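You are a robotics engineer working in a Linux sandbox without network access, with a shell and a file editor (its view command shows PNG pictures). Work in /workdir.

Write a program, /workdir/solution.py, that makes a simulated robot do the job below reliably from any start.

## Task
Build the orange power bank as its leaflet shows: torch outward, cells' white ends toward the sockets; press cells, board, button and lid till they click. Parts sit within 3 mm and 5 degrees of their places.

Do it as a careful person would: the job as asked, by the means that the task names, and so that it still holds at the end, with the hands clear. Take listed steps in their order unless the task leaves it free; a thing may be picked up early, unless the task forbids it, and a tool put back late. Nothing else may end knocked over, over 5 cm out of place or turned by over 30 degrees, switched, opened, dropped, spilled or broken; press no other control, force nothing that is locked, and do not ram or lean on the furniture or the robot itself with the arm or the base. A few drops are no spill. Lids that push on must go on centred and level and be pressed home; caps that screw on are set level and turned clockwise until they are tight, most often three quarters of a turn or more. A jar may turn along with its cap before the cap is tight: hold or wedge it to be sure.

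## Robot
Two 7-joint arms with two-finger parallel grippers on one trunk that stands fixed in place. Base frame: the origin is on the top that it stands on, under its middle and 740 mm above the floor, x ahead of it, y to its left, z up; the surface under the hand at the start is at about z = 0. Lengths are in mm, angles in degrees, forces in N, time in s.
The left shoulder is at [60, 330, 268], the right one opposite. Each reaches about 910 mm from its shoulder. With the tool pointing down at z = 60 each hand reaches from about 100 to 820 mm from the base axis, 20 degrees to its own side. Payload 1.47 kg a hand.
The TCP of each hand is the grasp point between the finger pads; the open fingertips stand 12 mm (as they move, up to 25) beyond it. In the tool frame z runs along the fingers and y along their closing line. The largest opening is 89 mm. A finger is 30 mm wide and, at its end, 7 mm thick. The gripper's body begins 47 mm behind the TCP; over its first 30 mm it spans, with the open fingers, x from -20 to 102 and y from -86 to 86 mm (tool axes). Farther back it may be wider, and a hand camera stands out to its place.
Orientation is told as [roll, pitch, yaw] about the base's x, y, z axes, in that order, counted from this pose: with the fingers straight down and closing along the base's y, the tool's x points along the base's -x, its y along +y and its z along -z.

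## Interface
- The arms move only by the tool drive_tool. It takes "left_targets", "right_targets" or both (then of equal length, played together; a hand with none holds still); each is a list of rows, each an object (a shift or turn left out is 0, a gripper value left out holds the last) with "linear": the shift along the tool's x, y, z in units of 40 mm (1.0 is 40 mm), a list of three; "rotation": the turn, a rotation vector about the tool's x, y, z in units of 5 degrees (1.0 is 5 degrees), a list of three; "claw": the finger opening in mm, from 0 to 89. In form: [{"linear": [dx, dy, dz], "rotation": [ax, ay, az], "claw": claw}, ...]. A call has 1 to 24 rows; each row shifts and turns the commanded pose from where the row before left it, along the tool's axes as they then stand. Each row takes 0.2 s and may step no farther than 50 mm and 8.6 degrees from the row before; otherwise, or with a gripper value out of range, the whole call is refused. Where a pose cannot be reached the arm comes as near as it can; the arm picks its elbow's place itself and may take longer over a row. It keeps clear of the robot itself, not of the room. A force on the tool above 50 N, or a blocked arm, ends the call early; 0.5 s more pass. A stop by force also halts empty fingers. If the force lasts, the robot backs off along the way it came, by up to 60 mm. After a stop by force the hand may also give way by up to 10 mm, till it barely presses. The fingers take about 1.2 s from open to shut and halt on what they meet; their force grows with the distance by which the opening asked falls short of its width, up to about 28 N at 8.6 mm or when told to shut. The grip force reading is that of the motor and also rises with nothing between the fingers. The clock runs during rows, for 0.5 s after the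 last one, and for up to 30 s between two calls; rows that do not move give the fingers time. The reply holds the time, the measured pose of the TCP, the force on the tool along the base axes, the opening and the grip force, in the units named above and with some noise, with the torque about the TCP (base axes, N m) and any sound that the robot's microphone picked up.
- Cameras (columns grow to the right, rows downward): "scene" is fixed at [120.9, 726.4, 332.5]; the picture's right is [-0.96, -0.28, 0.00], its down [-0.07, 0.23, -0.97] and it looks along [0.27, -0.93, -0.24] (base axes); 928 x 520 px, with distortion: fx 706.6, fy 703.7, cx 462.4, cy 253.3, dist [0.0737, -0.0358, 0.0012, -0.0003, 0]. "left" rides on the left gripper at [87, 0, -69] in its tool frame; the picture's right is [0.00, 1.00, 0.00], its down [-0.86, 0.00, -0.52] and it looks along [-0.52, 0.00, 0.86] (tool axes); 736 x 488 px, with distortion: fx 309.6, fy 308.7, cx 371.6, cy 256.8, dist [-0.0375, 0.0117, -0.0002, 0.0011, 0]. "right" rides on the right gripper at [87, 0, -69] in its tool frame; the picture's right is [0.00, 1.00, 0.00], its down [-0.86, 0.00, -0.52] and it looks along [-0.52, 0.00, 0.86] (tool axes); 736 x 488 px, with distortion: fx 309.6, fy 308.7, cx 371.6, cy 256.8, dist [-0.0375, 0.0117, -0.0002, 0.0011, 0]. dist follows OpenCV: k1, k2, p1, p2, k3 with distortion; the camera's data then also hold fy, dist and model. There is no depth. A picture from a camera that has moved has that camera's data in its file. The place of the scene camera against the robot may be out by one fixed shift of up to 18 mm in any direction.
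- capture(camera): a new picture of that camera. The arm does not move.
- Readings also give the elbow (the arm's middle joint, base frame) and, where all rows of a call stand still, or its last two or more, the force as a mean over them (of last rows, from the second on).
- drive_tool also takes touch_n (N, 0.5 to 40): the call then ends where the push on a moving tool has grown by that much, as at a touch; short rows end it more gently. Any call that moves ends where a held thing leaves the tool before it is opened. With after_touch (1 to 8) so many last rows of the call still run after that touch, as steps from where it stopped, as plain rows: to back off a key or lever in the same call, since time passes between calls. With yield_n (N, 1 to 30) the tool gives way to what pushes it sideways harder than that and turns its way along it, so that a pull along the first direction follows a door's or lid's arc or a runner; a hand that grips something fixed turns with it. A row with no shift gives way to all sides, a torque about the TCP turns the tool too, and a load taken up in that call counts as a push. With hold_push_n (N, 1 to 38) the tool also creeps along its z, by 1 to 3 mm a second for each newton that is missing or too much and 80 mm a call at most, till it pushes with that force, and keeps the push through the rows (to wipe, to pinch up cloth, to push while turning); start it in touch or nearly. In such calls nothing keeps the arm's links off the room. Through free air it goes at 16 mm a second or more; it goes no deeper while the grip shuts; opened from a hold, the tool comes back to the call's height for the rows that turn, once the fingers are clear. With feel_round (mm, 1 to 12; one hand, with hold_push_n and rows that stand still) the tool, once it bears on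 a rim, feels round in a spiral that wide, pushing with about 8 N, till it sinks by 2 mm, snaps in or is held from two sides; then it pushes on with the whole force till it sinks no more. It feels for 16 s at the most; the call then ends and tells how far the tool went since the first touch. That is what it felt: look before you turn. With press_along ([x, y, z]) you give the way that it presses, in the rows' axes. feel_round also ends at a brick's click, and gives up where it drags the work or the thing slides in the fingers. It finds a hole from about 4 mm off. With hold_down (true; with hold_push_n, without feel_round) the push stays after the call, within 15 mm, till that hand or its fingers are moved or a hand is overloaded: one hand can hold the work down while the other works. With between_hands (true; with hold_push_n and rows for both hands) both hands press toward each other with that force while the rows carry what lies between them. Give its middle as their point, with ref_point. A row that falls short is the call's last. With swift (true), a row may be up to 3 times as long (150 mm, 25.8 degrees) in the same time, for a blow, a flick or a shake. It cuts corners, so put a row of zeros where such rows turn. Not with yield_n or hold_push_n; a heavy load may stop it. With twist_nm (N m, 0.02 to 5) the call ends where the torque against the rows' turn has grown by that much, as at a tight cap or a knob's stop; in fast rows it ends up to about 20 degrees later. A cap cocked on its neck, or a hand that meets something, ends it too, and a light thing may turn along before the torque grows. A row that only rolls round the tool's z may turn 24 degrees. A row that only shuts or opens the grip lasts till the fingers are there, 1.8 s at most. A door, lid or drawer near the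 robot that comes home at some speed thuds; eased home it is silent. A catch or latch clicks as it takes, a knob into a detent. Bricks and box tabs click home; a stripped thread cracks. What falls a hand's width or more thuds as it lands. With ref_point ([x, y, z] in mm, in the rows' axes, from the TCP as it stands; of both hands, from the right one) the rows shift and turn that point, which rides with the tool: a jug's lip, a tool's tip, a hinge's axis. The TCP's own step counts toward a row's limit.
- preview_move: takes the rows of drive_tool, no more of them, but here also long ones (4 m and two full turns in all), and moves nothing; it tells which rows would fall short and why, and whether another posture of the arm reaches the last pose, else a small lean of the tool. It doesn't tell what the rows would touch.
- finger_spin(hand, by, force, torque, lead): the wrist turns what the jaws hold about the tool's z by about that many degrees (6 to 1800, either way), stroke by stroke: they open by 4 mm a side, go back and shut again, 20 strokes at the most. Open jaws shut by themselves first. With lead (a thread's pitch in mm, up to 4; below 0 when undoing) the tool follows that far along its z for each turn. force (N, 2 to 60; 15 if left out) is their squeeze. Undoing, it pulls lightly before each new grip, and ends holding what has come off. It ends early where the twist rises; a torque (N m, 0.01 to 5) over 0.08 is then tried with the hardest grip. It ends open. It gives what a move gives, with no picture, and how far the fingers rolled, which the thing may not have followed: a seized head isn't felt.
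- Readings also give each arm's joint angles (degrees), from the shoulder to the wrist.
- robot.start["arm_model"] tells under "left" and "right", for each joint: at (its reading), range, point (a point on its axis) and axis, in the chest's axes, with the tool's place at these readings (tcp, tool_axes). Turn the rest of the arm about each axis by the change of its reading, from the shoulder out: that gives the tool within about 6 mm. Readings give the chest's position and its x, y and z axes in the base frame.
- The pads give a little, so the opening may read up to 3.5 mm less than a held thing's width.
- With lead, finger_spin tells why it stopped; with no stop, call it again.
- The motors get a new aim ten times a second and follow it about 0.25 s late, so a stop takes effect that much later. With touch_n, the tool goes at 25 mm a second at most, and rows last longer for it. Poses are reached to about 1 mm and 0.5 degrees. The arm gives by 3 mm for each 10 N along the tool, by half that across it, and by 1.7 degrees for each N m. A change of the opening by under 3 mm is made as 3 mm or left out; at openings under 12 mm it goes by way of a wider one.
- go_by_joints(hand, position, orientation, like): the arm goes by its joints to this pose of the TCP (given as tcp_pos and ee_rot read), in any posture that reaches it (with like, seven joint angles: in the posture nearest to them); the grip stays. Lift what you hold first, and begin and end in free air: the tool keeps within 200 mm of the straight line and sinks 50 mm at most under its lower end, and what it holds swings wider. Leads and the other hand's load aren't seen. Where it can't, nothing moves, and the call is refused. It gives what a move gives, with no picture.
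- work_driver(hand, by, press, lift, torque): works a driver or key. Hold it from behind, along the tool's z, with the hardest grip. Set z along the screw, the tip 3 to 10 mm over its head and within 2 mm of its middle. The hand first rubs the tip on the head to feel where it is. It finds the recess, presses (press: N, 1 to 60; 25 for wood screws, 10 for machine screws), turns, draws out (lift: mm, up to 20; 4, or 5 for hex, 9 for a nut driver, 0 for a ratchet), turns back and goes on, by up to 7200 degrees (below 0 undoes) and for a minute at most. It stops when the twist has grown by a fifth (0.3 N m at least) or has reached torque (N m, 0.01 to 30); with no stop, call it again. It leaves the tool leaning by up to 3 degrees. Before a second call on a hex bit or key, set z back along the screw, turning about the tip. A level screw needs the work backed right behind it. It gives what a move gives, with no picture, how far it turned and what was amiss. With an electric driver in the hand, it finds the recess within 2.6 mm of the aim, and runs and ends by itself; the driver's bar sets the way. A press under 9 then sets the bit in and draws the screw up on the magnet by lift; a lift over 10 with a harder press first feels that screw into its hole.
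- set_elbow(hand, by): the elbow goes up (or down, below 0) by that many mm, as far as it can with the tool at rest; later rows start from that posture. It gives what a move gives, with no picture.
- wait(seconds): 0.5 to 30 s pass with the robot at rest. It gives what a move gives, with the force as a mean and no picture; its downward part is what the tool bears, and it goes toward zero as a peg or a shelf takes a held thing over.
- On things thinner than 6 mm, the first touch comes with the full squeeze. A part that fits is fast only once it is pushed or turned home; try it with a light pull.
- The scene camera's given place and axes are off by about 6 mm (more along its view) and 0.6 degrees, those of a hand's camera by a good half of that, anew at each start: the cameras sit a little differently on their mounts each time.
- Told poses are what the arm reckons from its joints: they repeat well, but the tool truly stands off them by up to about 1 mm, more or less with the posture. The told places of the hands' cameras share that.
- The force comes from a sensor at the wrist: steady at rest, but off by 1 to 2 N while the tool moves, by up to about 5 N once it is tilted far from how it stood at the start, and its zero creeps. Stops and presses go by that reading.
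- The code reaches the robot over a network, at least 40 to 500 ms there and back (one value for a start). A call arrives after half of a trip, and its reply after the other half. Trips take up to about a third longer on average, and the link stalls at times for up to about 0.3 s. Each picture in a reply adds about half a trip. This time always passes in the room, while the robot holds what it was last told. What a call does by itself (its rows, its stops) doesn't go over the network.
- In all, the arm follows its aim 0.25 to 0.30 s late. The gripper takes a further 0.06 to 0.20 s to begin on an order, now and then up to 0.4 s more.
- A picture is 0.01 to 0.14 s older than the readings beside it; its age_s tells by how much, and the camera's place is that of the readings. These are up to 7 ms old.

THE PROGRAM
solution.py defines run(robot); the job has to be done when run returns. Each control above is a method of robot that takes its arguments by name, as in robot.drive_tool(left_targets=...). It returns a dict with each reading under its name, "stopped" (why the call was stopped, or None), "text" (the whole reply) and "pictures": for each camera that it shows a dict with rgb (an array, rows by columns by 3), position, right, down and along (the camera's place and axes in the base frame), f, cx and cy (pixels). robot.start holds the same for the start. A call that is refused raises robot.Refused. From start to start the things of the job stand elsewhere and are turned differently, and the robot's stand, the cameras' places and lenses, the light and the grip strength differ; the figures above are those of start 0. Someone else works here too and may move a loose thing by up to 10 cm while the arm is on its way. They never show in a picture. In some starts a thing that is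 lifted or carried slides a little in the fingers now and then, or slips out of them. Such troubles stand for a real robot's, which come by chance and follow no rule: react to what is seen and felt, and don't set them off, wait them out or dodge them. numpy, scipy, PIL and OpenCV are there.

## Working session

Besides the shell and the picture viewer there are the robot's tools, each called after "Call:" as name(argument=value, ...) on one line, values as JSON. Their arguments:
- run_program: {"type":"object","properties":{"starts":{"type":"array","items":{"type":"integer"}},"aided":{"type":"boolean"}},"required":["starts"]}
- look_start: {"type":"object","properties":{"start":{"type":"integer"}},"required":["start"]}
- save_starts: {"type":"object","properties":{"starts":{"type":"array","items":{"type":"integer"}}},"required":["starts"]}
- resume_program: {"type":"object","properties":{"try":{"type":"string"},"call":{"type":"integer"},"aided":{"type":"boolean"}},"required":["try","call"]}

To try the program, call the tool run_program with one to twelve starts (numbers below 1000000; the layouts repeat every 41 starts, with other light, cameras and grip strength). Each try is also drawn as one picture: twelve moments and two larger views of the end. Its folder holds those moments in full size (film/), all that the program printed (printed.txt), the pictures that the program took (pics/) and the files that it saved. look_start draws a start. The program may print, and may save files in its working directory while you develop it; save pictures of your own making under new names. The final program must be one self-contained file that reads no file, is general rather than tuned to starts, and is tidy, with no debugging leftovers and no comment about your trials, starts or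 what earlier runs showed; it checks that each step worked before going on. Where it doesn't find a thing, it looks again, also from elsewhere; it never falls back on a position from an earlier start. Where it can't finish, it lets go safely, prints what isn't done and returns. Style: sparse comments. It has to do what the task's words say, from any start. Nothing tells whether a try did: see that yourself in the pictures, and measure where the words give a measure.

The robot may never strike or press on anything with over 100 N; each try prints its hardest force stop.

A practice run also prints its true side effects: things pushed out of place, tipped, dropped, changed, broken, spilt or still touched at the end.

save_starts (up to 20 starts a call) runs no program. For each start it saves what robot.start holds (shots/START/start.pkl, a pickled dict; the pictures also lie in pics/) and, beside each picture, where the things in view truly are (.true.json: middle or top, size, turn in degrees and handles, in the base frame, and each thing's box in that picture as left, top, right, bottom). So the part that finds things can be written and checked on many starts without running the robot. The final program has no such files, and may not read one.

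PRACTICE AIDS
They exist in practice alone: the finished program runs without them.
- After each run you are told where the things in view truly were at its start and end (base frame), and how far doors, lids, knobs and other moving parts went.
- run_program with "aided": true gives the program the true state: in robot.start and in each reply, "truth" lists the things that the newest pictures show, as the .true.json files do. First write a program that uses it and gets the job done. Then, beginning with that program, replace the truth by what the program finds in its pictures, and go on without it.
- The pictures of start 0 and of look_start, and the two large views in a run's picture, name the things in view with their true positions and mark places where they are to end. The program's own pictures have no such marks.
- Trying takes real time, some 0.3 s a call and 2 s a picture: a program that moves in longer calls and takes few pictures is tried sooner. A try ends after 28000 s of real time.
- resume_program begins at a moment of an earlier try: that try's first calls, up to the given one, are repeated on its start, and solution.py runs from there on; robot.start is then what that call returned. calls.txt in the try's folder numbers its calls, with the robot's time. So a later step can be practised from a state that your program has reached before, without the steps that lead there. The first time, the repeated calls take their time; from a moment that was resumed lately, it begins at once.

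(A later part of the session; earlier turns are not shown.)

```bash
cd /workdir; ls; cat mk.sh final.sh; wc src/*.py; cat src/f_job.py
```

```text
__pycache__
dev
final.sh
mk.sh
pics
runs
shots
solution.py
src
start0
cat src/a_kin.py src/b_arms.py src/c_see.py src/d_parts.py src/e_find.py src/f_job.py dev/dev.py $2 > solution.py
printf 'def run(robot):\n    %s\n' "$1" >> solution.py
python3 -m py_compile solution.py
cat src/a_kin.py src/b_arms.py src/c_see.py src/d_parts.py src/e_find.py src/f_job.py src/g_run.py | grep -v '^ *self\.note(' > solution.py
python3 -m py_compile solution.py
   367   2257  15100 src/a_kin.py
   138    701   6442 src/b_arms.py
   286   2004  14794 src/c_see.py
   242   2259  14623 src/d_parts.py
   299   2337  18317 src/e_find.py
   821   5017  45172 src/f_job.py
    11     46    380 src/g_run.py
  2164  14621 114828 total


# ---------------------------------------------------------------- the job

HOVER = 42.0
ROCKING = 4.0
SURVEYS = [(340, [(290, 320), (290, 120), (320, 520)]), (270, [(200, 480), (370, 400), (200, 250), (370, 170)])]
SQUEEZE = {"pad": 4.5}
SIDE_VIEWS = [(-55, 42), (-25, 45), (10, 45), (-55, 0), (35, 0)]
LID_VIEWS = [(-10, 80), (-45, 76), (25, 76), (-10, 68), (-70, 68), (50, 68)]
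Reach = collections.namedtuple("Reach", "cost pose posture opening lift")
NO_REACH = Reach(np.inf, None, None, None, None)
Plan = collections.namedtuple("Plan", "cost hand thing grasp pick put")


def finger_room(tool, opening, things, heights=(0, 5, 10, 16)):
    """The least gap that the fingers keep to the table and to these things as they come down to a pose."""
    fingers = finger_shape(round(opening))
    points = apply(tool @ FINGER_SEAT, np.vstack([fingers.points[::2], fingers.hull[-32:]]))
    gap = points[:, 2].min()
    balls = BALLS[BALLS[:, 0] == 7]
    points = np.vstack([points + h * UP for h in heights] + [apply(tool, balls[:, 1:4])])
    radii = np.r_[np.zeros(len(points) - len(balls)), balls[:, 4] + 2]
    for thing in things:
        if norm(thing.pose[:2, 3] - tool[:2, 3]) < 240:
            gap = min(gap, (thing.shape.distance(apply(inv(thing.pose), points)) - radii).min())
    return gap


def least_lift(kind, tool, opening, things):
    """How far over its place a part has to be let go so that the fingers can open."""
    lifts = np.arange(0, {"cell": 13.5, "pad": 6}.get(kind, 2.5), 0.5)
    return next((h for h in lifts if finger_room(raised(tool, h), opening, things, (0, 3)) > 0.3), np.inf)


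def level(pose):
    return flat(*pose[:3, 3], yaw_of(pose))


class Builder(Arms):
    def __init__(self, robot):
        super().__init__(robot)
        self.mount = {}
        self.hand = "left"
        self.shell = None
        self.todo = list(STEPS)
        self.loose, self.fitted, self.rests = [], [], {}
        self.lost, self.misread, self.barred = {}, [], []
        self.stale, self.settled = True, False
        self.clicks_before, self.fumbles, self.pad_alarms = 0, 0, 0

    def built(self):
        return [Thing(thing.kind, self.shell.pose @ thing.pose) for thing in self.fitted]

    def around(self, but=None):
        things = self.loose + list(self.rests.values()) + FIXTURES + [self.shell]
        return [thing for thing in things + (self.built() if but is not self.shell else []) if thing is not but]

    def clicked(self):
        return self.clicks > self.clicks_before

    def held(self, shot):
        return [Thing(self.load.thing.kind, shot.tool @ self.load.offset)] if self.load else []

    # ------------------------------------------------------------ looking

    def look(self, hand):
        self.read(self.robot.wait(seconds=0.5))
        picture = self.robot.capture(camera=hand)["pictures"][hand]
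        shot = Shot(picture, self.pose(hand)[:3, 3], self.width(hand), self.mount.get(hand, NOMINAL_MOUNT))
        shot.blinds = [(finger_shape(round(shot.opening)), shot.tool @ FINGER_SEAT, 1.0)]
        return shot

    def find_room(self):
        """Places the room by the work mat, as the hands see it from where they stand or from higher up."""
        for _ in range(3):
            with contextlib.suppress(Missing):
                return Room(np.array(mat_corner([self.look(hand) for hand in HANDS])) - [6, 0])
            for hand in HANDS:
                self.line(hand, raised(self.aim[hand], 30))
        raise Trouble("the work mat is not to be seen")

    def calibrate(self, hand):
        """Finds how the camera sits on the hand from where it sees the fingers."""
        views = []
        for opening in (89, 50, 15):
            self.claw(hand, opening)
            shot = self.look(hand)
            shot.camera, shot.blinds = NOMINAL_MOUNT, []
            views.append((shot, finger_shape(shot.opening)))
        seat, _ = fit(views, FINGER_SEAT, [4, 3, 4, 0.4, 0.4, 0.4])
        seat, share = fit(views, seat, [1, 1, 1, 0.3, 0.3, 0.3], False)
        self.note("calibrated", hand, share, untwist(inv(FINGER_SEAT) @ seat))
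        if share < 0.6:
            raise Trouble("the %s camera does not see its fingers" % hand)
        self.mount[hand] = FINGER_SEAT @ inv(seat) @ NOMINAL_MOUNT

    def view_from(self, x, y, height, hands=HANDS):
        """Pictures (one, or none if it is out of reach) from over this point of the table."""
        options = []
        for hand in [self.load.hand] if self.load else hands:
            for yaw, lean in itertools.product((0, 180, 90, -90), (28, 16)):
                tool = down(0, 0, 0, yaw) @ frame(rot=turn_about(1, lean))
                camera = tool @ NOMINAL_MOUNT
                tool[:3, 3] = np.array([x, y, 0]) + camera[:3, 2] * height / camera[2, 2] - camera[:3, 3]
                cost, chain = choose_posture(self.room, hand, [tool], PARKED[other(hand)], self.bulk(hand), self.joints(hand), 4.0)
                if chain:
                    options.append((cost + 30 * (hand != self.hand) + 30 * (yaw % 180 != 0) - lean, hand, chain[0]))
        for _, hand, posture in sorted(options, key=lambda option: option[0])[:3]:
            try:
                self.go(hand, posture)
            except Barred:
                continue
            if not self.load:
                self.claw(hand, 0)
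            shot = self.look(hand)
            return [shot.among(FIXTURES + self.held(shot), 2.0)]
        return []

    def wanted(self):
        """The parts still to be fitted that are not in a hand."""
        return collections.Counter(kind for kind, _ in self.todo) - collections.Counter([self.load.thing.part] if self.load else [])

    def lacking(self):
        return self.wanted() - collections.Counter(thing.part for thing in self.loose)

    def survey(self):
        """Looks the table over for the shell and for the parts that are still to be fitted."""
        self.rise(self.hand)
        shots = []
        for part, side in itertools.product(set(self.lost) & set(self.wanted()), SIDES):
            shots += self.view_from(self.lost[part][0, 3], self.lost[part][1, 3] + 60 * side, 220)
        for height, spots in SURVEYS:
            for x, y in spots:
                shots += self.view_from(x, self.room.mat_right + y, height)
            for _ in range(2):
                gap = Chart(shots, self.room).gap()
                shots += [] if gap is None else self.view_from(min(gap[0], self.room.front - 110), gap[1], height)
            if self.shell is None:
                self.room = Room(np.array(mat_corner(shots)) - [5, 0])
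            seen = self.take_stock(Chart(shots, self.room), thorough=height == SURVEYS[-1][0])
            self.note("stock", len(shots), int(seen), dict(self.lacking()))
            if seen and not self.lacking():
                break
        if self.shell is None:
            raise Missing("the shell is not to be seen")
        self.stale = False

    def take_stock(self, chart, thorough):
        """Brings the things' poses up to date and tells whether the shell was seen."""
        wanted = self.wanted() - collections.Counter({part: 2 for part in self.lost if part not in ("cell", "lid")})
        shells, self.loose = find_as_laid_out(chart, self.fitted, wanted, self.rests)
        self.shell = shells[0] if shells else self.shell
        if self.shell is None:
            return False
        for thing in self.loose:
            thing.stray = thing.part in self.lost
        for rest in self.rests.values() if self.lost else ():
            rest.pose = chart.follow(rest)
        for part in list(self.lacking().elements()):
            seats = [self.shell.pose @ seat for kind, seat in self.todo if kind == part]
            slots = []
            if part == "pad":
                slots = [seat @ flat(x, y) for seat in seats for x, y in ((0, 0), (0, -12), (0, 12), (-8, 0), (8, 0))]
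                slots += [rest.pose @ pad.pose for rest in self.rests.values() if rest.kind == "pad rest" for pad in RESTING_PADS]
            elif part in RACK:
                slots = seats + [rest.pose @ RACK[part] for rest in self.rests.values() if rest.kind == "plate rest"]
            if thorough or part in self.lost:
                self.loose += chart.hunt(part, self.lost.get(part, self.shell.pose), self.around(), self.misread, slots,
                                         0.14 if thorough else 0.25)
        return bool(shells)

    def side_looks(self, hand, shifts, count):
        """Pictures from beside the place where the hand hovers, one from each side at most."""
        home, posture, shots = self.aim[hand], self.joints(hand), {}
        ahead = unit(np.cross(home[:3, 1], -UP))
        for (along, across), side in itertools.product(shifts, SIDES):
            if len(shots) < count and side not in shots:
                if self.glide(hand, frame(along * ahead + side * across * np.cross(-UP, ahead)) @ home):
                    shots[side] = self.look(hand)
                self.travel(hand, posture)
        return list(shots.values())

    def sight(self, hand, thing):
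        """Measures a loose part from the hovering hand."""
        shots = self.side_looks(hand, SIDE_VIEWS, 1 + (thing.part in SLOTS or thing.stray)) + [self.look(hand)]
        shots = [shot.among(self.around(thing) + (self.built() if thing is self.shell else [])) for shot in shots]
        sigma = thing.play(3, 2 if thing.kind == "cell" or thing.stray else 1.5, 3)
        views = [(shot, thing.shape) for shot in shots]
        pose, share = fit(views, thing.pose, sigma)
        self.note("sight", thing.kind, thing.pose, pose, share)
        rivals = []
        if thing.kind == "torch plate":
            self.note("lens", "", lens_glow(shots, pose), lens_glow(shots, pose @ HALF_TURN))
            rivals = [(pose @ HALF_TURN, lens_glow(shots, pose @ HALF_TURN) - lens_glow(shots, pose) - 0.08)]
        elif thing.kind == "lying button":
            misfits = [sum(outline_misfit(shot, ROUND_TOPPED, T) for shot in shots) for T in (pose, pose @ HALF_TURN)]
            thing.sure -= misfits[0] - misfits[1]
            rivals = [(pose @ HALF_TURN, -thing.sure)]
            thing.sure = abs(thing.sure) + 0.1
            self.note("ends", thing.kind, misfits[0], misfits[1])
        elif thing.part not in ("shell", "pad", "button") and thing.kind not in SLOTS:
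            pattern = Pattern([Thing(thing.kind, np.eye(4))])
            merit = share + pattern.match(shots, pose) + 0.1 * (thing.kind not in FALLEN)
            fits = [fit(views, pose @ turn, sigma) for turn in [HALF_TURN] + MISTAKES.get(thing.kind, [])]
            rivals = [(turned, rival + pattern.match(shots, turned) - merit) for turned, rival in fits if rival > 0.5]
            self.note("way", thing.kind, merit, [round(lead, 2) for _, lead in rivals])
        for turned, lead in rivals:
            if lead > 0:
                thing.pose = turned if thing.stray else level(turned)
                raise Barred("the %s lies the other way round" % thing.part)
        if share < (0.65 if thing.part == "button" else 0.5):
            raise Missing("the %s is not where it was" % thing.part)
        thing.pose = level(pose) if thing.kind in SLOTS or (thing.kind in FALLEN and tilt_of(pose) < 3.5) else pose

    def sight_shell(self, shots, doubt, cover=()):
        """Measures the shell together with the parts that are fast in it, since its own ends are often hidden."""
        built = self.built()
        views = [(shot.among(built + self.held(shot) + list(cover), 1.0), self.shell.shape) for shot in shots]
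        for thing, placed in zip(self.fitted, built):
            if len(built) > 3 and thing.kind not in ("cell", "pad"):
                others = [t for t in built if t is not placed] + [self.shell, *cover]
                shape = Shape([solid.moved(thing.pose) for solid in thing.shape.solids], 3.0)
                views += [(shot.among(others + self.held(shot), 0.4), shape) for shot in shots]
        pose, share = (fit_lengthwise if doubt > 2 else fit)(views, self.shell.pose, [doubt, doubt, 0.8, 0.1, 0.1, doubt / 2])
        self.note("shell", "", self.shell.pose, pose, share)
        if share < 0.6:
            raise Missing("the shell is not where it was")
        self.shell.pose = level(pose)

    def sight_load(self, shot):
        """Measures how the part sits between the fingers."""
        load = self.load
        guess = shot.tool @ load.offset
        closing = np.abs(load.offset[1, :3])
        for doubt in (1.5, 4):
            pose, share = fit([(shot, load.thing.shape)], guess, doubt * np.r_[1.02 - closing, 0.03 + 1.4 * closing])
            self.note("load", load.thing.kind, guess, pose, share)
            if share > 0.65:
                if norm(apply(pose, load.thing.shape.corners) - apply(guess, load.thing.shape.corners)).max() > MANNERS[load.thing.kind].slide:
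                    load.offset = inv(shot.tool) @ pose
                    self.note("slid", load.thing.kind)
                return
        if share < 0.35 and load.thing.kind not in SLOTS:
            raise Stuck("the %s sits badly in the fingers" % load.thing.kind)

    # ------------------------------------------------------------ planning

    def is_barred(self, hand, tool):
        return any(h == hand and norm(untwist(inv(T) @ tool)) < 6 for h, T in self.barred)

    def posture(self, hand, tool, opening, near):
        if self.is_barred(hand, tool):
            return np.inf, None
        cost, chain = choose_posture(self.room, hand, [raised(tool, HOVER), tool], PARKED[other(hand)], finger_balls(opening), near, 4.0)
        return cost, chain and chain[0]

    def reach_part(self, hand, thing, grasp):
        best, things = NO_REACH, self.around(thing)
        for twin, price in twins_of(thing.kind):
            pose = thing.pose @ twin
            tool = pose @ grasp.pose
            gap, opening = max((min(finger_room(tool, w, things), 3) + w / 100, w)
                               for w in (max(grasp.width + slack, 14) for slack in ((7,) if grasp.probe else (12, 6))))
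            gap = min(gap, finger_room(tool, grasp.width, things, (0,)) + 1) if thing.stray else gap
            if price < best.cost and gap > 1.2 - 0.3 * grasp.probe:
< truncated lines 291-573 >
...t is self.shell else self.relay([t]) for t in sorted(neighbours, key=gap) if t is not thing and gap(t) < 22)

    def fetch(self, kind, seat):
        for _ in range(7):
            things = [thing for thing in self.loose if thing.part == kind]
            in_the_way = [thing for thing in things if beneath(self.shell, apply(thing.pose, thing.shape.points[::5]), 0).any()]
            things = in_the_way or things
            if not things:
                raise Missing("no %s is to be seen" % kind)
            first = things[0]
            slotted = first.kind in SLOTS and any(beneath(t, first.pose[None, :3, 3], 0)[0] for t in (self.shell, *self.rests.values()))
            if first.kind in SLOTS and first.stray and not slotted and self.shove(first):
                raise Missing("the %s had to be laid over to show which way is up" % kind)
            if first.stray and self.fumbles > 2 and not slotted and self.shove(first):
                self.fumbles = 0
                raise Missing("the %s had to be pushed clear" % kind)
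            if first.kind in FALLEN:
                moved = (not first.stray and self.relay(things, stand=True)) or self.relay(things)
            elif (kind == "lid" and in_the_way or kind == "pad" and tilt_of(first.pose) > 6) and self.relay(things):
                moved = True
            else:
                plan = self.plan(things, self.seats(kind, seat))
                self.note("plan", kind, plan)
                if plan.hand:
                    return self.take(plan)
                moved = self.relay(things) if self.is_handy(self.shell.pose) else self.shift_shell()
            if not moved:
                if not slotted and self.shove(first):
                    raise Missing("the %s had to be pushed clear" % kind)
                if not self.make_room(first):
                    break
        self.barred.clear()
        raise Missing("the %s cannot be brought to its place" % kind)

    def in_slot(self, seat):
        """Whether the held plate has sunk into its slot and not beside it. Feeling for the slot may have dragged the shell."""
        self.sight_shell([self.look(self.load.hand)], 3)
        off = inv(self.shell.pose @ seat) @ self.pose(self.load.hand) @ self.load.offset
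        self.note("slot", self.load.thing.kind, round(off[0, 3], 1), round(off[1, 3], 1))
        return abs(off[0, 3]) < 2.4

    def check_pads(self, shots):
        """The pads lie loose, so one that has been shifted has to be laid again before the lid goes on."""
        built, count = self.built(), len(self.todo)
        for thing, pad in zip(self.fitted[-2:], built[-2:]):
            others = [t for t in built if t is not pad] + [self.shell]
            views = [(shot.among(others + self.held(shot)), pad.shape) for shot in shots]
            pose, share = fit_lengthwise(views, pad.pose, [2, 2, 0.7, 1, 1, 1.5])
            self.note("pads", "pad", pad.pose, pose, share)
            if share < 0.5 or norm((pose - pad.pose)[:2, 3]) > 3:
                self.fitted.remove(thing)
                self.todo.insert(0, ("pad", thing.pose))
                self.lost["pad"] = pose
        if len(self.todo) > count:
            self.pad_alarms += 1
            raise Stuck("a pad has left its place")

    def insert(self, kind, seat):
        load, manner = self.load, MANNERS[kind]
        if load.thing.kind != kind or not load.grasp.direct:
            raise Stuck("the %s was on its way to the table" % load.thing.part)
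        hand = load.hand
        put = self.reach_place(hand, self.seats(kind, seat), load.thing, inv(load.offset), load.grasp.width, self.joints(hand))
        if put.posture is None:
            raise Stuck("the %s cannot be put in as it is held" % kind)
        seat = inv(self.shell.pose) @ put.pose
        self.hover(hand, put.posture, raised(put.pose @ inv(load.offset), put.lift))
        for i, nudge in enumerate(manner.nudges):
            if i % 3 == 0 or kind == "lid":
                self.line(hand, raised(self.shell.pose @ seat @ inv(load.offset), HOVER), 8)
                shots = self.side_looks(hand, LID_VIEWS, 2) if kind == "lid" else []
                shot = self.look(hand)
                self.sight_load(shot)
                self.sight_shell(shots + [shot], 2.5)
                if kind == "lid" and self.pad_alarms < 4:
                    self.check_pads(shots + [shot])
            if kind != "lid":
                self.line(hand, raised(self.shell.pose @ seat @ inv(load.offset), 24 if kind == "cell" else 17), 8)
                self.sight_shell([self.look(hand)], 2.5 if i else 1)
            goal = self.shell.pose @ seat @ flat(*nudge) @ inv(load.offset)
            lift = min(least_lift(kind, goal, put.opening, self.around()), put.lift + 4) if kind == "cell" else put.lift
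            entry = max(lift, manner.entry) + 2.5
            height = self.hook_on(goal, SIDES[i % 2]) if kind == "lid" else self.lower(goal, entry, lift or -1.5 * (kind != "pad"))
            if kind in SLOTS:
                if -1.7 < height < manner.proud and self.in_slot(seat):
                    self.line(hand, raised(self.aim[hand], 1))
                    return self.release(put.opening)
            elif self.clicked() or height < max(manner.proud, lift + 1.2) or (kind == "cell" and i > 4 and height < entry):
                return self.release(put.opening)
            self.line(hand, raised(self.aim[hand], max(entry - height, 0) + 3), 4)
        raise Stuck("the %s does not go into its place" % kind)

    def check(self, kind, seat):
        """Looks whether the part sits in its place."""
        hand = self.hand
        self.claw(hand, 30 if kind in SLOTS else 60)
        shot = self.look(hand)
        if kind != "lid":
            self.sight_shell([shot], 2.5, [Thing(kind, self.shell.pose @ seat)])
        views = [(shot.among([self.shell] + self.built()), SHAPES[kind])]
        place, turns = self.shell.pose @ seat, {"cell": (0.02, 1, 1.5), "button": (0.02, 0.02, 0.02)}.get(kind, (1, 1, 1.5))
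        pose, share = (fit_lengthwise if kind == "pad" else fit)(views, place, np.r_[2, 2, 0.7, turns])
        self.note("check", kind, place, pose, share)
        self.note("paint", kind, Pattern([Thing(kind, np.eye(4))]).match([views[0][0]], pose))
        if share < (0.7 if kind == "pad" else 0.45):
            self.lost[kind] = place
            raise Missing("the %s is not in its place" % kind)
        askew = norm((pose - place)[:2, 3]) > MANNERS[kind].leeway or abs(wrap(yaw_of(pose) - yaw_of(place))) > 3.5
        if askew and not (kind in PRESS_SPOTS and self.clicked()):
            self.loose.append(Thing(kind, level(pose), kind not in SLOTS))
            raise Barred("the %s lies askew" % kind)

    def unhook(self, seat, tool):
        """Wipes the fingertips in over both ends of a cell's bay, so that an end that lies on a rib drops in."""
        for side in SIDES:
            start, end = (frame(self.shell.pose[:3, :3] @ (side * x, 0, 4)) @ tool for x in (53, 39))
            self.line(self.hand, raised(tool, 16))
            if self.open_line(self.hand, start):
                self.line(self.hand, raised(start, 12))
                if not self.line(self.hand, start, 2, touch_n=3):
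                    self.line(self.hand, end, 1.5, touch_n=6)
                self.line(self.hand, raised(self.aim[self.hand], 12), 4)
        self.line(self.hand, raised(tool, HOVER))
        self.check("cell", seat)

    def point_at(self, spot, grasps):
        """Brings a shut hand over a spot, held in the easiest of these ways, and returns the tool's pose on the spot."""
        options = [(*self.posture(hand, spot @ grasp.pose, 0, self.joints(hand)), hand, grasp) for hand in HANDS for grasp in grasps]
        for _, posture, hand, grasp in sorted((o for o in options if o[1] is not None), key=lambda o: o[0] + o[3].price):
            with contextlib.suppress(Barred):
                self.make_ready(hand, 0)
                self.hover(hand, posture, spot @ grasp.pose)
                return spot @ grasp.pose
        return None

    def poise(self, kind, seat, point):
        """Readies a shut hand for pressing on a point of a seated part and returns the tool's pose there."""
        spot = self.shell.pose @ seat @ frame(point)
        for tool in (spot @ grasp.pose for grasp in POINTING):
            if norm(untwist(inv(self.aim[self.hand]) @ tool)[3:]) < 30 and self.open_line(self.hand, raised(tool, 20), tool, raised(tool, HOVER)):
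                self.claw(self.hand, 0)
                return tool
        tool, before = self.point_at(spot, POINTING), self.shell.pose
        if tool is None:
            raise Trouble("no hand reaches the spot to be pressed")
        if kind != "lid":
            self.sight_shell([self.look(self.hand)], 2.5, [Thing(kind, before @ seat)])
        return self.shell.pose @ inv(before) @ tool

    def press(self, kind, seat):
        """Presses a part with the shut fingers till it clicks."""
        for spot in PRESS_SPOTS.get(kind, ()):
            if self.clicked():
                return
            goal = self.poise(kind, seat, spot)
            hand = self.hand
            self.line(hand, raised(goal, 20))
            if not self.line(hand, raised(goal, 10), 4, touch_n=3):
                self.line(hand, raised(goal, -3), 1.2, touch_n=3)
            self.note("touch", kind, goal, self.pose(hand), self.force(hand))
            height = self.pose(hand)[2, 3] - goal[2, 3]
            if kind == "cell" and spot[0] == 0 and height > 2.5:
                self.unhook(seat, goal)
                continue
            if kind != "cell" and height > 4.5:
                self.line(hand, raised(goal, HOVER), 8)
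                break
            for _ in range(16):
                force = self.force(hand)
                if self.clicked() or force[2] > 45 or self.pose(hand)[2, 3] < goal[2, 3] - 4.5:
                    break
                aside = ((goal - self.pose(hand))[:3, 3] + 0.15 * force) * [1, 1, 0]
                self.line(hand, frame(0.5 * aside - min(2.5, (49 - force[2]) / 3.5) * UP) @ self.aim[hand], 1.3, rest=1)
            self.note("pressed", kind, goal, self.pose(hand), (self.force(hand), self.clicked()))
            self.line(hand, raised(goal, 6), 4)
            self.line(hand, raised(goal, HOVER))
        if kind in PRESS_SPOTS and not self.clicked():
            upturned = kind == "button" and kind in self.lost
            self.loose.append(Thing("upturned button" if upturned else kind, self.shell.pose @ seat, True))
            raise Barred("the %s does not click" % kind)

    def rock(self):
        """Tips the closed bank a little onto either end, so that a plate that leans in its slot falls upright."""
        plan = self.plan([self.shell], [(self.shell.pose, 0)])
        if not plan.hand:
            raise Missing("no hand reaches round the closed bank")
        hand, opening = plan.hand, plan.pick.opening
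        self.make_ready(hand, opening)
        self.hover(hand, plan.pick.posture, self.shell.pose @ plan.grasp.pose)
        self.claw(hand, opening)
        self.sight_shell([self.look(hand)], 2.5)
        offset = self.grip(hand, self.shell, plan.grasp, opening)
        self.load, home = Load(hand, self.shell, plan.grasp, offset, self.width(hand)), self.aim[hand]
        for end in SIDES:
            edge = self.shell.pose @ flat(94 * end, 0)
            self.line(hand, edge @ frame(rot=turn_about(1, ROCKING * end)) @ inv(edge) @ home, 0.6, rest=2)
            self.line(hand, home, 0.6, rest=2)
        self.release(opening)
        self.settled = True

    def fallen_home(self):
        """Whether a part that is due lies in a seat already; that step is then brought forward."""
        for (i, (kind, seat)), thing in itertools.product(enumerate(self.todo), self.loose):
            off = inv(self.shell.pose @ seat) @ thing.pose
            askew = abs(wrap(yaw_of(off), {"pad": 180, "button": 1}.get(kind, 360)))
            if (kind == thing.kind == self.todo[0][0] and (kind != "lid" or self.clicked()) and askew < 4 + 4 * self.clicked()
                    and norm(off[:2, 3]) < MANNERS[kind].leeway + 3 * self.clicked() and off[2, 3] < MANNERS[kind].proud):
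                self.todo.insert(0, self.todo.pop(i))
                self.loose.remove(thing)
                return True
        return False

    def advance(self, trouble):
        """Fits the next part, after making up for the last trouble."""
        if isinstance(trouble, Stuck):
            self.put_back()
        surveyed = self.stale
        if surveyed:
            self.survey()
        if not self.todo:
            return self.rock()
        at_home = (surveyed or self.clicked()) and not self.load and self.fallen_home()
        if not (self.fitted or self.load or at_home or self.is_handy(self.shell.pose)):
            self.shift_shell()
        if not (self.load or at_home) and self.todo[0][0] == "cell" and self.wanted()["cell"] % 2 == 0:
            self.order_lanes()
        kind, seat = self.todo[0]
        if at_home:
            tool = self.poise(kind, seat, (0, 0, 10))
            self.line(self.hand, raised(tool, HOVER))
        else:
            if not self.load:
                self.fetch(kind, seat)
            self.clicks_before = self.clicks
            self.insert(kind, seat)
        self.check(kind, seat)
        self.press(kind, seat)
        self.fitted.append(Thing(*self.todo.pop(0)))
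        self.clicks_before = self.clicks

    def build(self):
        self.room = self.room or self.find_room()
        trouble, setbacks = None, collections.Counter()
        while not self.settled:
            try:
                self.advance(trouble)
                trouble = None
            except (Barred, Missing, Slipped, Stuck, np.linalg.LinAlgError, self.robot.Refused) as error:
                trouble = error
                self.note("again", trouble)
                self.stale |= not isinstance(error, Barred)
                setbacks[len(self.todo)] += 1 if isinstance(error, Barred) else 2
                if setbacks[len(self.todo)] > 36:
                    raise
                if isinstance(error, Slipped):
                    self.lost[error.part] = error.pose
                    self.read(self.robot.wait(seconds=1.5))

    def let_down(self):
        hand = self.load.hand
        self.line(hand, raised(self.aim[hand], -self.aim[hand][2, 3]), 3, touch_n=4)
        self.release(min(self.width(hand) + 10, 89))

    def withdraw(self):
        """Sets down what a hand still holds and takes the hand away."""
        for way in (self.put_back, self.let_down):
            with contextlib.suppress(Trouble, self.robot.Refused):
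                if self.load:
                    way()
        with contextlib.suppress(Trouble, self.robot.Refused):
            if self.room:
                self.rise(self.hand)
                self.travel(self.hand, PARKED[self.hand])
```

```bash
cd /workdir; sed -n 285,580p src/f_job.py
```

```text
    def seats(self, kind, seat):
        return [(self.shell.pose @ seat @ twin, price) for twin, price in twins_of(kind)[:1 if kind == "button" else None]]

    def plan(self, things, places, direct=True):
        best = Plan(np.inf, *[None] * 5)
        for grasp in sorted(grasps_of(things[0].kind), key=lambda g: g.price) if places else ():
            for hand, thing in itertools.product(HANDS, things):
                apart = self.shell.shape.distance(apply(inv(self.shell.pose) @ thing.pose, thing.shape.corners)).min()
                price = grasp.price + 15 * (hand != self.hand) + np.clip(apart, 0, 30)
                if price < best.cost and (grasp.direct or not direct):
                    pick = self.reach_part(hand, thing, grasp)
                    if price + pick.cost < best.cost:
                        put = self.reach_place(hand, places, thing, grasp.pose, grasp.width, pick.posture)
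                        if price + pick.cost + put.cost < best.cost:
                            best = Plan(price + pick.cost + put.cost, hand, thing, grasp, pick, put)
        return best

    def is_free(self, thing, pose, gap):
        outline = apply(pose, thing.shape.points[::3])
        return (outline[:, 0].max() < self.room.front and outline[:, 1].min() > self.room.mat_right
                and all(t.shape.distance(apply(inv(t.pose), outline)).min() > gap for t in self.around(thing)))

    def free_spots(self, thing):
        """Places on the table, nearest to the shell first, where a part would lie well apart from all else."""
        grid = level_grid(0, (200, self.room.front - 90), self.room.mat_right + np.array([100, 540]), 25).reshape(-1, 3)
        for x, y, _ in grid[np.argsort(norm(grid - self.shell.pose[:3, 3]))]:
            poses = [flat(x, y, RESTING.get(thing.kind, 0), yaw_of(self.shell.pose) + a) for a in (0, 180, 90, 270)]
            poses = [T for T in poses if self.is_free(thing, T, 24)]
            if poses:
                yield poses

    def is_handy(self, pose, limit=100):
        """Whether every seat can be reached with an upright hand if the shell stands like this."""
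        for kind, seat in sorted(self.todo, key=lambda step: -abs(step[1][0, 3])):
            tools = [(hand, pose @ seat @ twin @ grasp.pose, grasp.width + 5) for hand in HANDS for grasp in grasps_of(kind)
                     for twin, price in twins_of(kind)[:2 if kind == "pad" else 1] if grasp.direct and grasp.price == 0]
            if not any(self.posture(hand, tool, opening, None)[0] < limit for hand, tool, opening in tools):
                return False
        return True

    def is_easy(self, thing):
        return any(self.reach_part(hand, thing, grasp).cost < 90 for grasp in grasps_of(thing.kind) if grasp.direct for hand in HANDS)

    def order_lanes(self):
        """Leaves that lane of a bay for last over which the hand can lean more easily."""
        def effort(step):
            pose = self.shell.pose @ step[1] @ frame(rot=turn_about(0, -LEAN * np.sign(step[1][1, 3])))
            return min(self.posture(hand, pose @ grasp.pose, 23, None)[0] for hand in HANDS for grasp in grasps_of("cell") if grasp.direct)

        self.todo[:2] = sorted(self.todo[:2], key=effort, reverse=True)

    # ------------------------------------------------------------ handling

    def go(self, hand, posture):
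        if np.abs(self.joints(other(hand)) - PARKED[other(hand)]).max() > 6:
            self.travel(other(hand), PARKED[other(hand)])
        self.hand = hand
        self.travel(hand, posture)
        if hand not in self.mount:
            self.calibrate(hand)

    def make_ready(self, hand, opening):
        if hand not in self.mount:
            self.view_from(330, self.room.mat_right + 280, 300, [hand])
        self.claw(hand, opening)

    def hover(self, hand, posture, tool):
        try:
            self.go(hand, posture)
            if not self.open_line(hand, tool):
                raise Barred("the %s hand cannot come down there" % hand)
        except Barred:
            self.barred.append((hand, tool))
            raise

    def take(self, plan):
        hand, thing, grasp = plan.hand, plan.thing, plan.grasp
        thing.pose = plan.pick.pose
        self.make_ready(hand, plan.pick.opening)
        self.hover(hand, plan.pick.posture, thing.pose @ grasp.pose)
        self.claw(hand, plan.pick.opening)
        seen, self.clicks_before = False, self.clicks
        try:
            self.sight(hand, thing)
            seen = True
            offset = self.grip(hand, thing, grasp, plan.pick.opening)
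        except Missing:
            self.lost[thing.part] = thing.pose
            self.misread.append((thing, 0.06 if seen else 0.2))
            self.fumbles += seen
            raise
        self.fumbles = 0
        self.loose = [t for t in self.loose if t is not thing]
        self.load = Load(hand, thing, grasp, offset, self.width(hand))
        self.line(hand, raised(self.aim[hand], 18), 4)
        if self.clicked() and thing is not self.shell:
            self.line(hand, raised(self.aim[hand], -18), 3, touch_n=4)
            self.release(plan.pick.opening)
            self.loose.append(thing)
            raise Barred("the %s has clicked in as it was taken" % thing.part)
        self.line(hand, raised(self.aim[hand], HOVER - 18))

    def grip(self, hand, thing, grasp, opening):
        """Shuts the hovering hand on a part and returns the part's pose in the tool's frame."""
        goal = thing.pose @ grasp.pose
        if thing.stray and finger_room(goal, opening, self.around(thing)) < -0.25 * grasp.probe:
            raise Barred("the fingers have no room beside the %s" % thing.part)
        self.line(hand, raised(goal, 22))
        if not self.line_up(hand, raised(goal, 0.4 * grasp.probe), (3, 0.8 if thing.kind in SLOTS else 2), 5):
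            self.barred.append((hand, goal))
            self.line(hand, raised(goal, HOVER))
            raise Missing("the fingers met something on their way to the %s" % thing.part)
        growth = (tip_of(opening) - tip_of(grasp.width)) * goal[2, 2]
        if grasp.probe and self.line(hand, raised(goal, -grasp.probe - growth), 0.8, rest=1, touch_n=3):
            self.note("table", thing.kind, goal, self.pose(hand), self.force(hand))
            self.line(hand, raised(self.aim[hand], growth - 0.2), rest=1)
        offset = inv(self.pose(hand)) @ thing.pose
        offset[1, 3], offset[:3, :3] = inv(grasp.pose)[1, 3], grasp.pose[:3, :3].T
        for _ in range(3):
            if not self.drive(hand, [{"claw": max(grasp.width - SQUEEZE.get(thing.kind, 9), 0)}, {}, {}]):
                break
        self.note("shut", thing.kind, goal, self.pose(hand), (self.width(hand), self.state[hand + "_grasp_force"], self.force(hand)))
        if abs(self.width(hand) - grasp.width + (2 if thing.kind == "pad" else 0.7)) > min(2, 0.5 * grasp.width):
            self.barred.append((hand, goal))
            self.claw(hand, opening)
            self.line(hand, raised(goal, HOVER))
            raise Missing("the fingers did not close on the %s" % thing.part)
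        return offset

    def release(self, opening):
        hand, self.load = self.load.hand, None
        for _ in range(2):
            if not self.drive(hand, [{"claw": float(opening)}, {}, {}]):
                break
        self.line(hand, raised(self.aim[hand], 14), 4)
        self.line(hand, raised(self.aim[hand], HOVER - 14))

    def line_up(self, hand, goal, leeway, touch=4):
        """Comes down to a pose, and again if the joints' friction leaves the tool beside it. Tells whether it came freely."""
        aim = goal
        for tries_left in range(3, -1, -1):
            if self.line(hand, aim, 3, rest=1, touch_n=touch):
                return False
            if (np.abs(self.stray(hand, goal)) < leeway).all() or not tries_left:
                return True
            aim = frame(0.7 * (goal - self.pose(hand))[:3, 3] * [1, 1, 0]) @ aim
            self.line(hand, raised(aim, 4), 4)

    def lower(self, goal, entry, stop):
        """Lowers the load till it touches, or to a height over the goal; a plate feels for its slot. Returns the height."""
        hand = self.load.hand
        if self.line_up(hand, raised(goal, entry), 0.45):
            self.line(hand, raised(self.aim[hand], stop - entry), 1.2, touch_n=4)
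        if self.load.thing.kind in SLOTS and self.pose(hand)[2, 3] > goal[2, 3] + 3.5:
            self.note("feel", self.load.thing.kind, goal, self.pose(hand), 0)
            self.drive(hand, [{}, {}], hold_push_n=6, feel_round=3, press_along=(-UP @ goal[:3, :3]).tolist())
            self.aim[hand] = self.pose(hand)
        self.note("down", self.load.thing.kind, goal, self.pose(hand), stop)
        return self.pose(hand)[2, 3] - goal[2, 3]

    def hook_on(self, goal, end):
        """Lowers the lid with one end low, draws that end up to its plate and levels it, so that the other end clears too."""
        def tool(inward, height, pitch):
            return goal @ offset @ frame((end * (93 - inward), 0, height), turn_about(1, end * pitch)) @ flat(-93 * end, 0) @ inv(offset)

        hand, offset = self.load.hand, self.load.offset
        self.line(hand, tool(-2, 22, 3.5), 8)
        if self.line_up(hand, tool(-2, 15, 3.5), (0.8, 0.4)):
            goal = self.aim[hand] @ inv(tool(-2, 15, 3.5)) @ goal
            if not (self.line(hand, tool(-2, 4.5, 3.5), 1.2, touch_n=4) or self.line(hand, tool(1.2, 4.5, 3.5), 1)):
                self.shell.pose = self.shell.pose @ flat(-1.6 * end, 0)
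                if not self.line(hand, tool(2.5, 4.5, 0), 1, touch_n=6):
                    self.line(hand, tool(1.4, -1.5, 0), 1.2, touch_n=4)
        self.note("down", "lid", goal, self.pose(hand), end)
        return self.pose(hand)[2, 3] - goal[2, 3]

    def set_down(self, put):
        load = self.load
        goal = put.pose @ inv(load.offset)
        self.hover(load.hand, put.posture, raised(goal, put.lift))
        self.line(load.hand, raised(goal, 22))
        self.lower(goal, 14, put.lift or -4)
        if load.thing.kind == "shell":
            self.shell.pose = put.pose
        else:
            self.loose.append(load.thing.put_at(put.pose))
        self.release(max(load.grasp.width + 8, 14))

    def put_back(self):
        """Sets the load down where it came from, or else on a free spot."""
        load = self.load
        self.rise(load.hand)
        for poses in itertools.islice(itertools.chain([[load.thing.pose]] * (not load.thing.stray), self.free_spots(load.thing)), 20):
            places = [(pose, 0) for pose in poses]
            put = self.reach_place(load.hand, places, load.thing, inv(load.offset), load.grasp.width, self.joints(load.hand))
            if put.posture is not None:
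                with contextlib.suppress(Barred):
                    return self.set_down(put)
        for poses in itertools.islice(self.free_spots(load.thing), 0, 60, 3):
            tool = frame((poses[0] - self.aim[load.hand] @ load.offset)[:3, 3] * [1, 1, 0]) @ self.aim[load.hand]
            if self.open_line(load.hand, tool):
                self.line(load.hand, tool)
                self.lost[load.thing.part] = tool @ load.offset
                return self.let_down()
        raise Trouble("the %s cannot be set down" % load.thing.kind)

    def relay(self, things, stand=False):
        """Brings one of these parts to a spot where it is easier to take, standing it up if asked. Tells whether it could."""
        first = things[0]
        for poses in itertools.islice(self.free_spots(first), 0, 60, 3):
            poses = [pose @ first.standing() for pose in poses] if stand else poses
            plan = self.plan(things, [(pose, 0) for pose in poses if self.is_easy(first.put_at(pose))], direct=stand)
            self.note("plan", "relay" + " up" * stand, plan)
            if plan.hand:
                self.take(plan)
                self.set_down(plan.put)
                return True
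        return False

    def shift_shell(self):
        """Moves the shell, as little as will do, to where all its seats can be reached."""
        moves = itertools.product(range(-140, 141, 20), range(-140, 141, 20), range(-90, 91, 15))
        moves = sorted(moves, key=lambda move: np.hypot(*move[:2]) + 1.5 * abs(move[2]))[1:]
        for gap, (dx, dy, turn) in itertools.product((28, 13), moves):
            pose = frame((dx, dy, 0)) @ self.shell.pose @ flat(0, 0, 0, turn)
            if self.is_free(self.shell, pose, gap) and self.is_handy(pose, 45):
                plan = self.plan([self.shell], [(pose, 0)])
                self.note("plan", "shell %d %d %d" % (dx, dy, turn), plan)
                if plan.hand:
                    self.take(plan)
                    self.set_down(plan.put)
                    return True
        return False

    def shove(self, thing):
        """Pushes a part toward free room with the shut fingers, so that a standing plate falls over. Tells whether it could."""
        things, corners, standing = self.around(thing), apply(thing.pose, thing.shape.corners), thing.kind in SLOTS
        x, y, z = (corners.min(0) + corners.max(0)) / 2
        for far, turn in itertools.product((22, 38, 55), (0, 180, 90, 270, 45, 135, 225, 315)[:2 if standing else None]):
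            way = flat(x, y, 2 * z - 7 if standing else max(z - 1.5, 0.5), yaw_of(thing.pose) + turn)
            start, push = way @ flat(apply(inv(way), corners)[:, 0].min() - 12, 0, 0, 90), way[:3, 0] * far
            if not self.is_free(thing, frame(push) @ thing.pose, 10):
                continue
            tool = self.point_at(start, [grasp for grasp in POINTING if all(
                finger_room(frame(part * push + UP) @ start @ grasp.pose, 0, things) > 1 for part in (0, 0.5, 1))])
            if tool is not None:
                hand = self.hand
                self.line(hand, raised(tool, 25))
                if self.line(hand, tool, 2, rest=1, touch_n=3):
                    self.line(hand, raised(self.aim[hand], 1))
                self.line(hand, frame(push + 3 * unit(push)) @ self.aim[hand], 2.5, touch_n=8)
                self.line(hand, frame(-5 * unit(push)) @ self.aim[hand], 3)
                self.line(hand, raised(self.aim[hand], HOVER), 8)
                self.lost[thing.part] = frame(push) @ thing.pose
                return True
        return False

    def make_room(self, thing):
        """Takes away a loose part, or the shell, that lies close beside a part. Tells whether it could."""
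        def gap(neighbour):
            return neighbour.shape.distance(apply(inv(neighbour.pose) @ thing.pose, thing.shape.points[::3])).min()

        neighbours = [t for t in self.loose + [self.shell] if t.kind not in SLOTS and not beneath(t, thing.pose[None, :3, 3], 0)[0]]
        return any(self.shift_shell() if t is self.shell else self.relay([t]) for t in sorted(neighbours, key=gap) if t is not thing and gap(t) < 22)

    def fetch(self, kind, seat):
        for _ in range(7):
            things = [thing for thing in self.loose if thing.part == kind]
            in_the_way = [thing for thing in things if beneath(self.shell, apply(thing.pose, thing.shape.points[::5]), 0).any()]
            things = in_the_way or things
            if not things:
                raise Missing("no %s is to be seen" % kind)
            first = things[0]
            slotted = first.kind in SLOTS and any(beneath(t, first.pose[None, :3, 3], 0)[0] for t in (self.shell, *self.rests.values()))
            if first.kind in SLOTS and first.stray and not slotted and self.shove(first):
                raise Missing("the %s had to be laid over to show which way is up" % kind)
            if first.stray and self.fumbles > 2 and not slotted and self.shove(first):
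                self.fumbles = 0
                raise Missing("the %s had to be pushed clear" % kind)
            if first.kind in FALLEN:
                moved = (not first.stray and self.relay(things, stand=True)) or self.relay(things)
            elif (kind == "lid" and in_the_way or kind == "pad" and tilt_of(first.pose) > 6) and self.relay(things):
                moved = True
            else:
                plan = self.plan(things, self.seats(kind, seat))
                self.note("plan", kind, plan)
                if plan.hand:
                    return self.take(plan)
                moved = self.relay(things) if self.is_handy(self.shell.pose) else self.shift_shell()
            if not moved:
                if not slotted and self.shove(first):
                    raise Missing("the %s had to be pushed clear" % kind)
                if not self.make_room(first):
                    break
        self.barred.clear()
```

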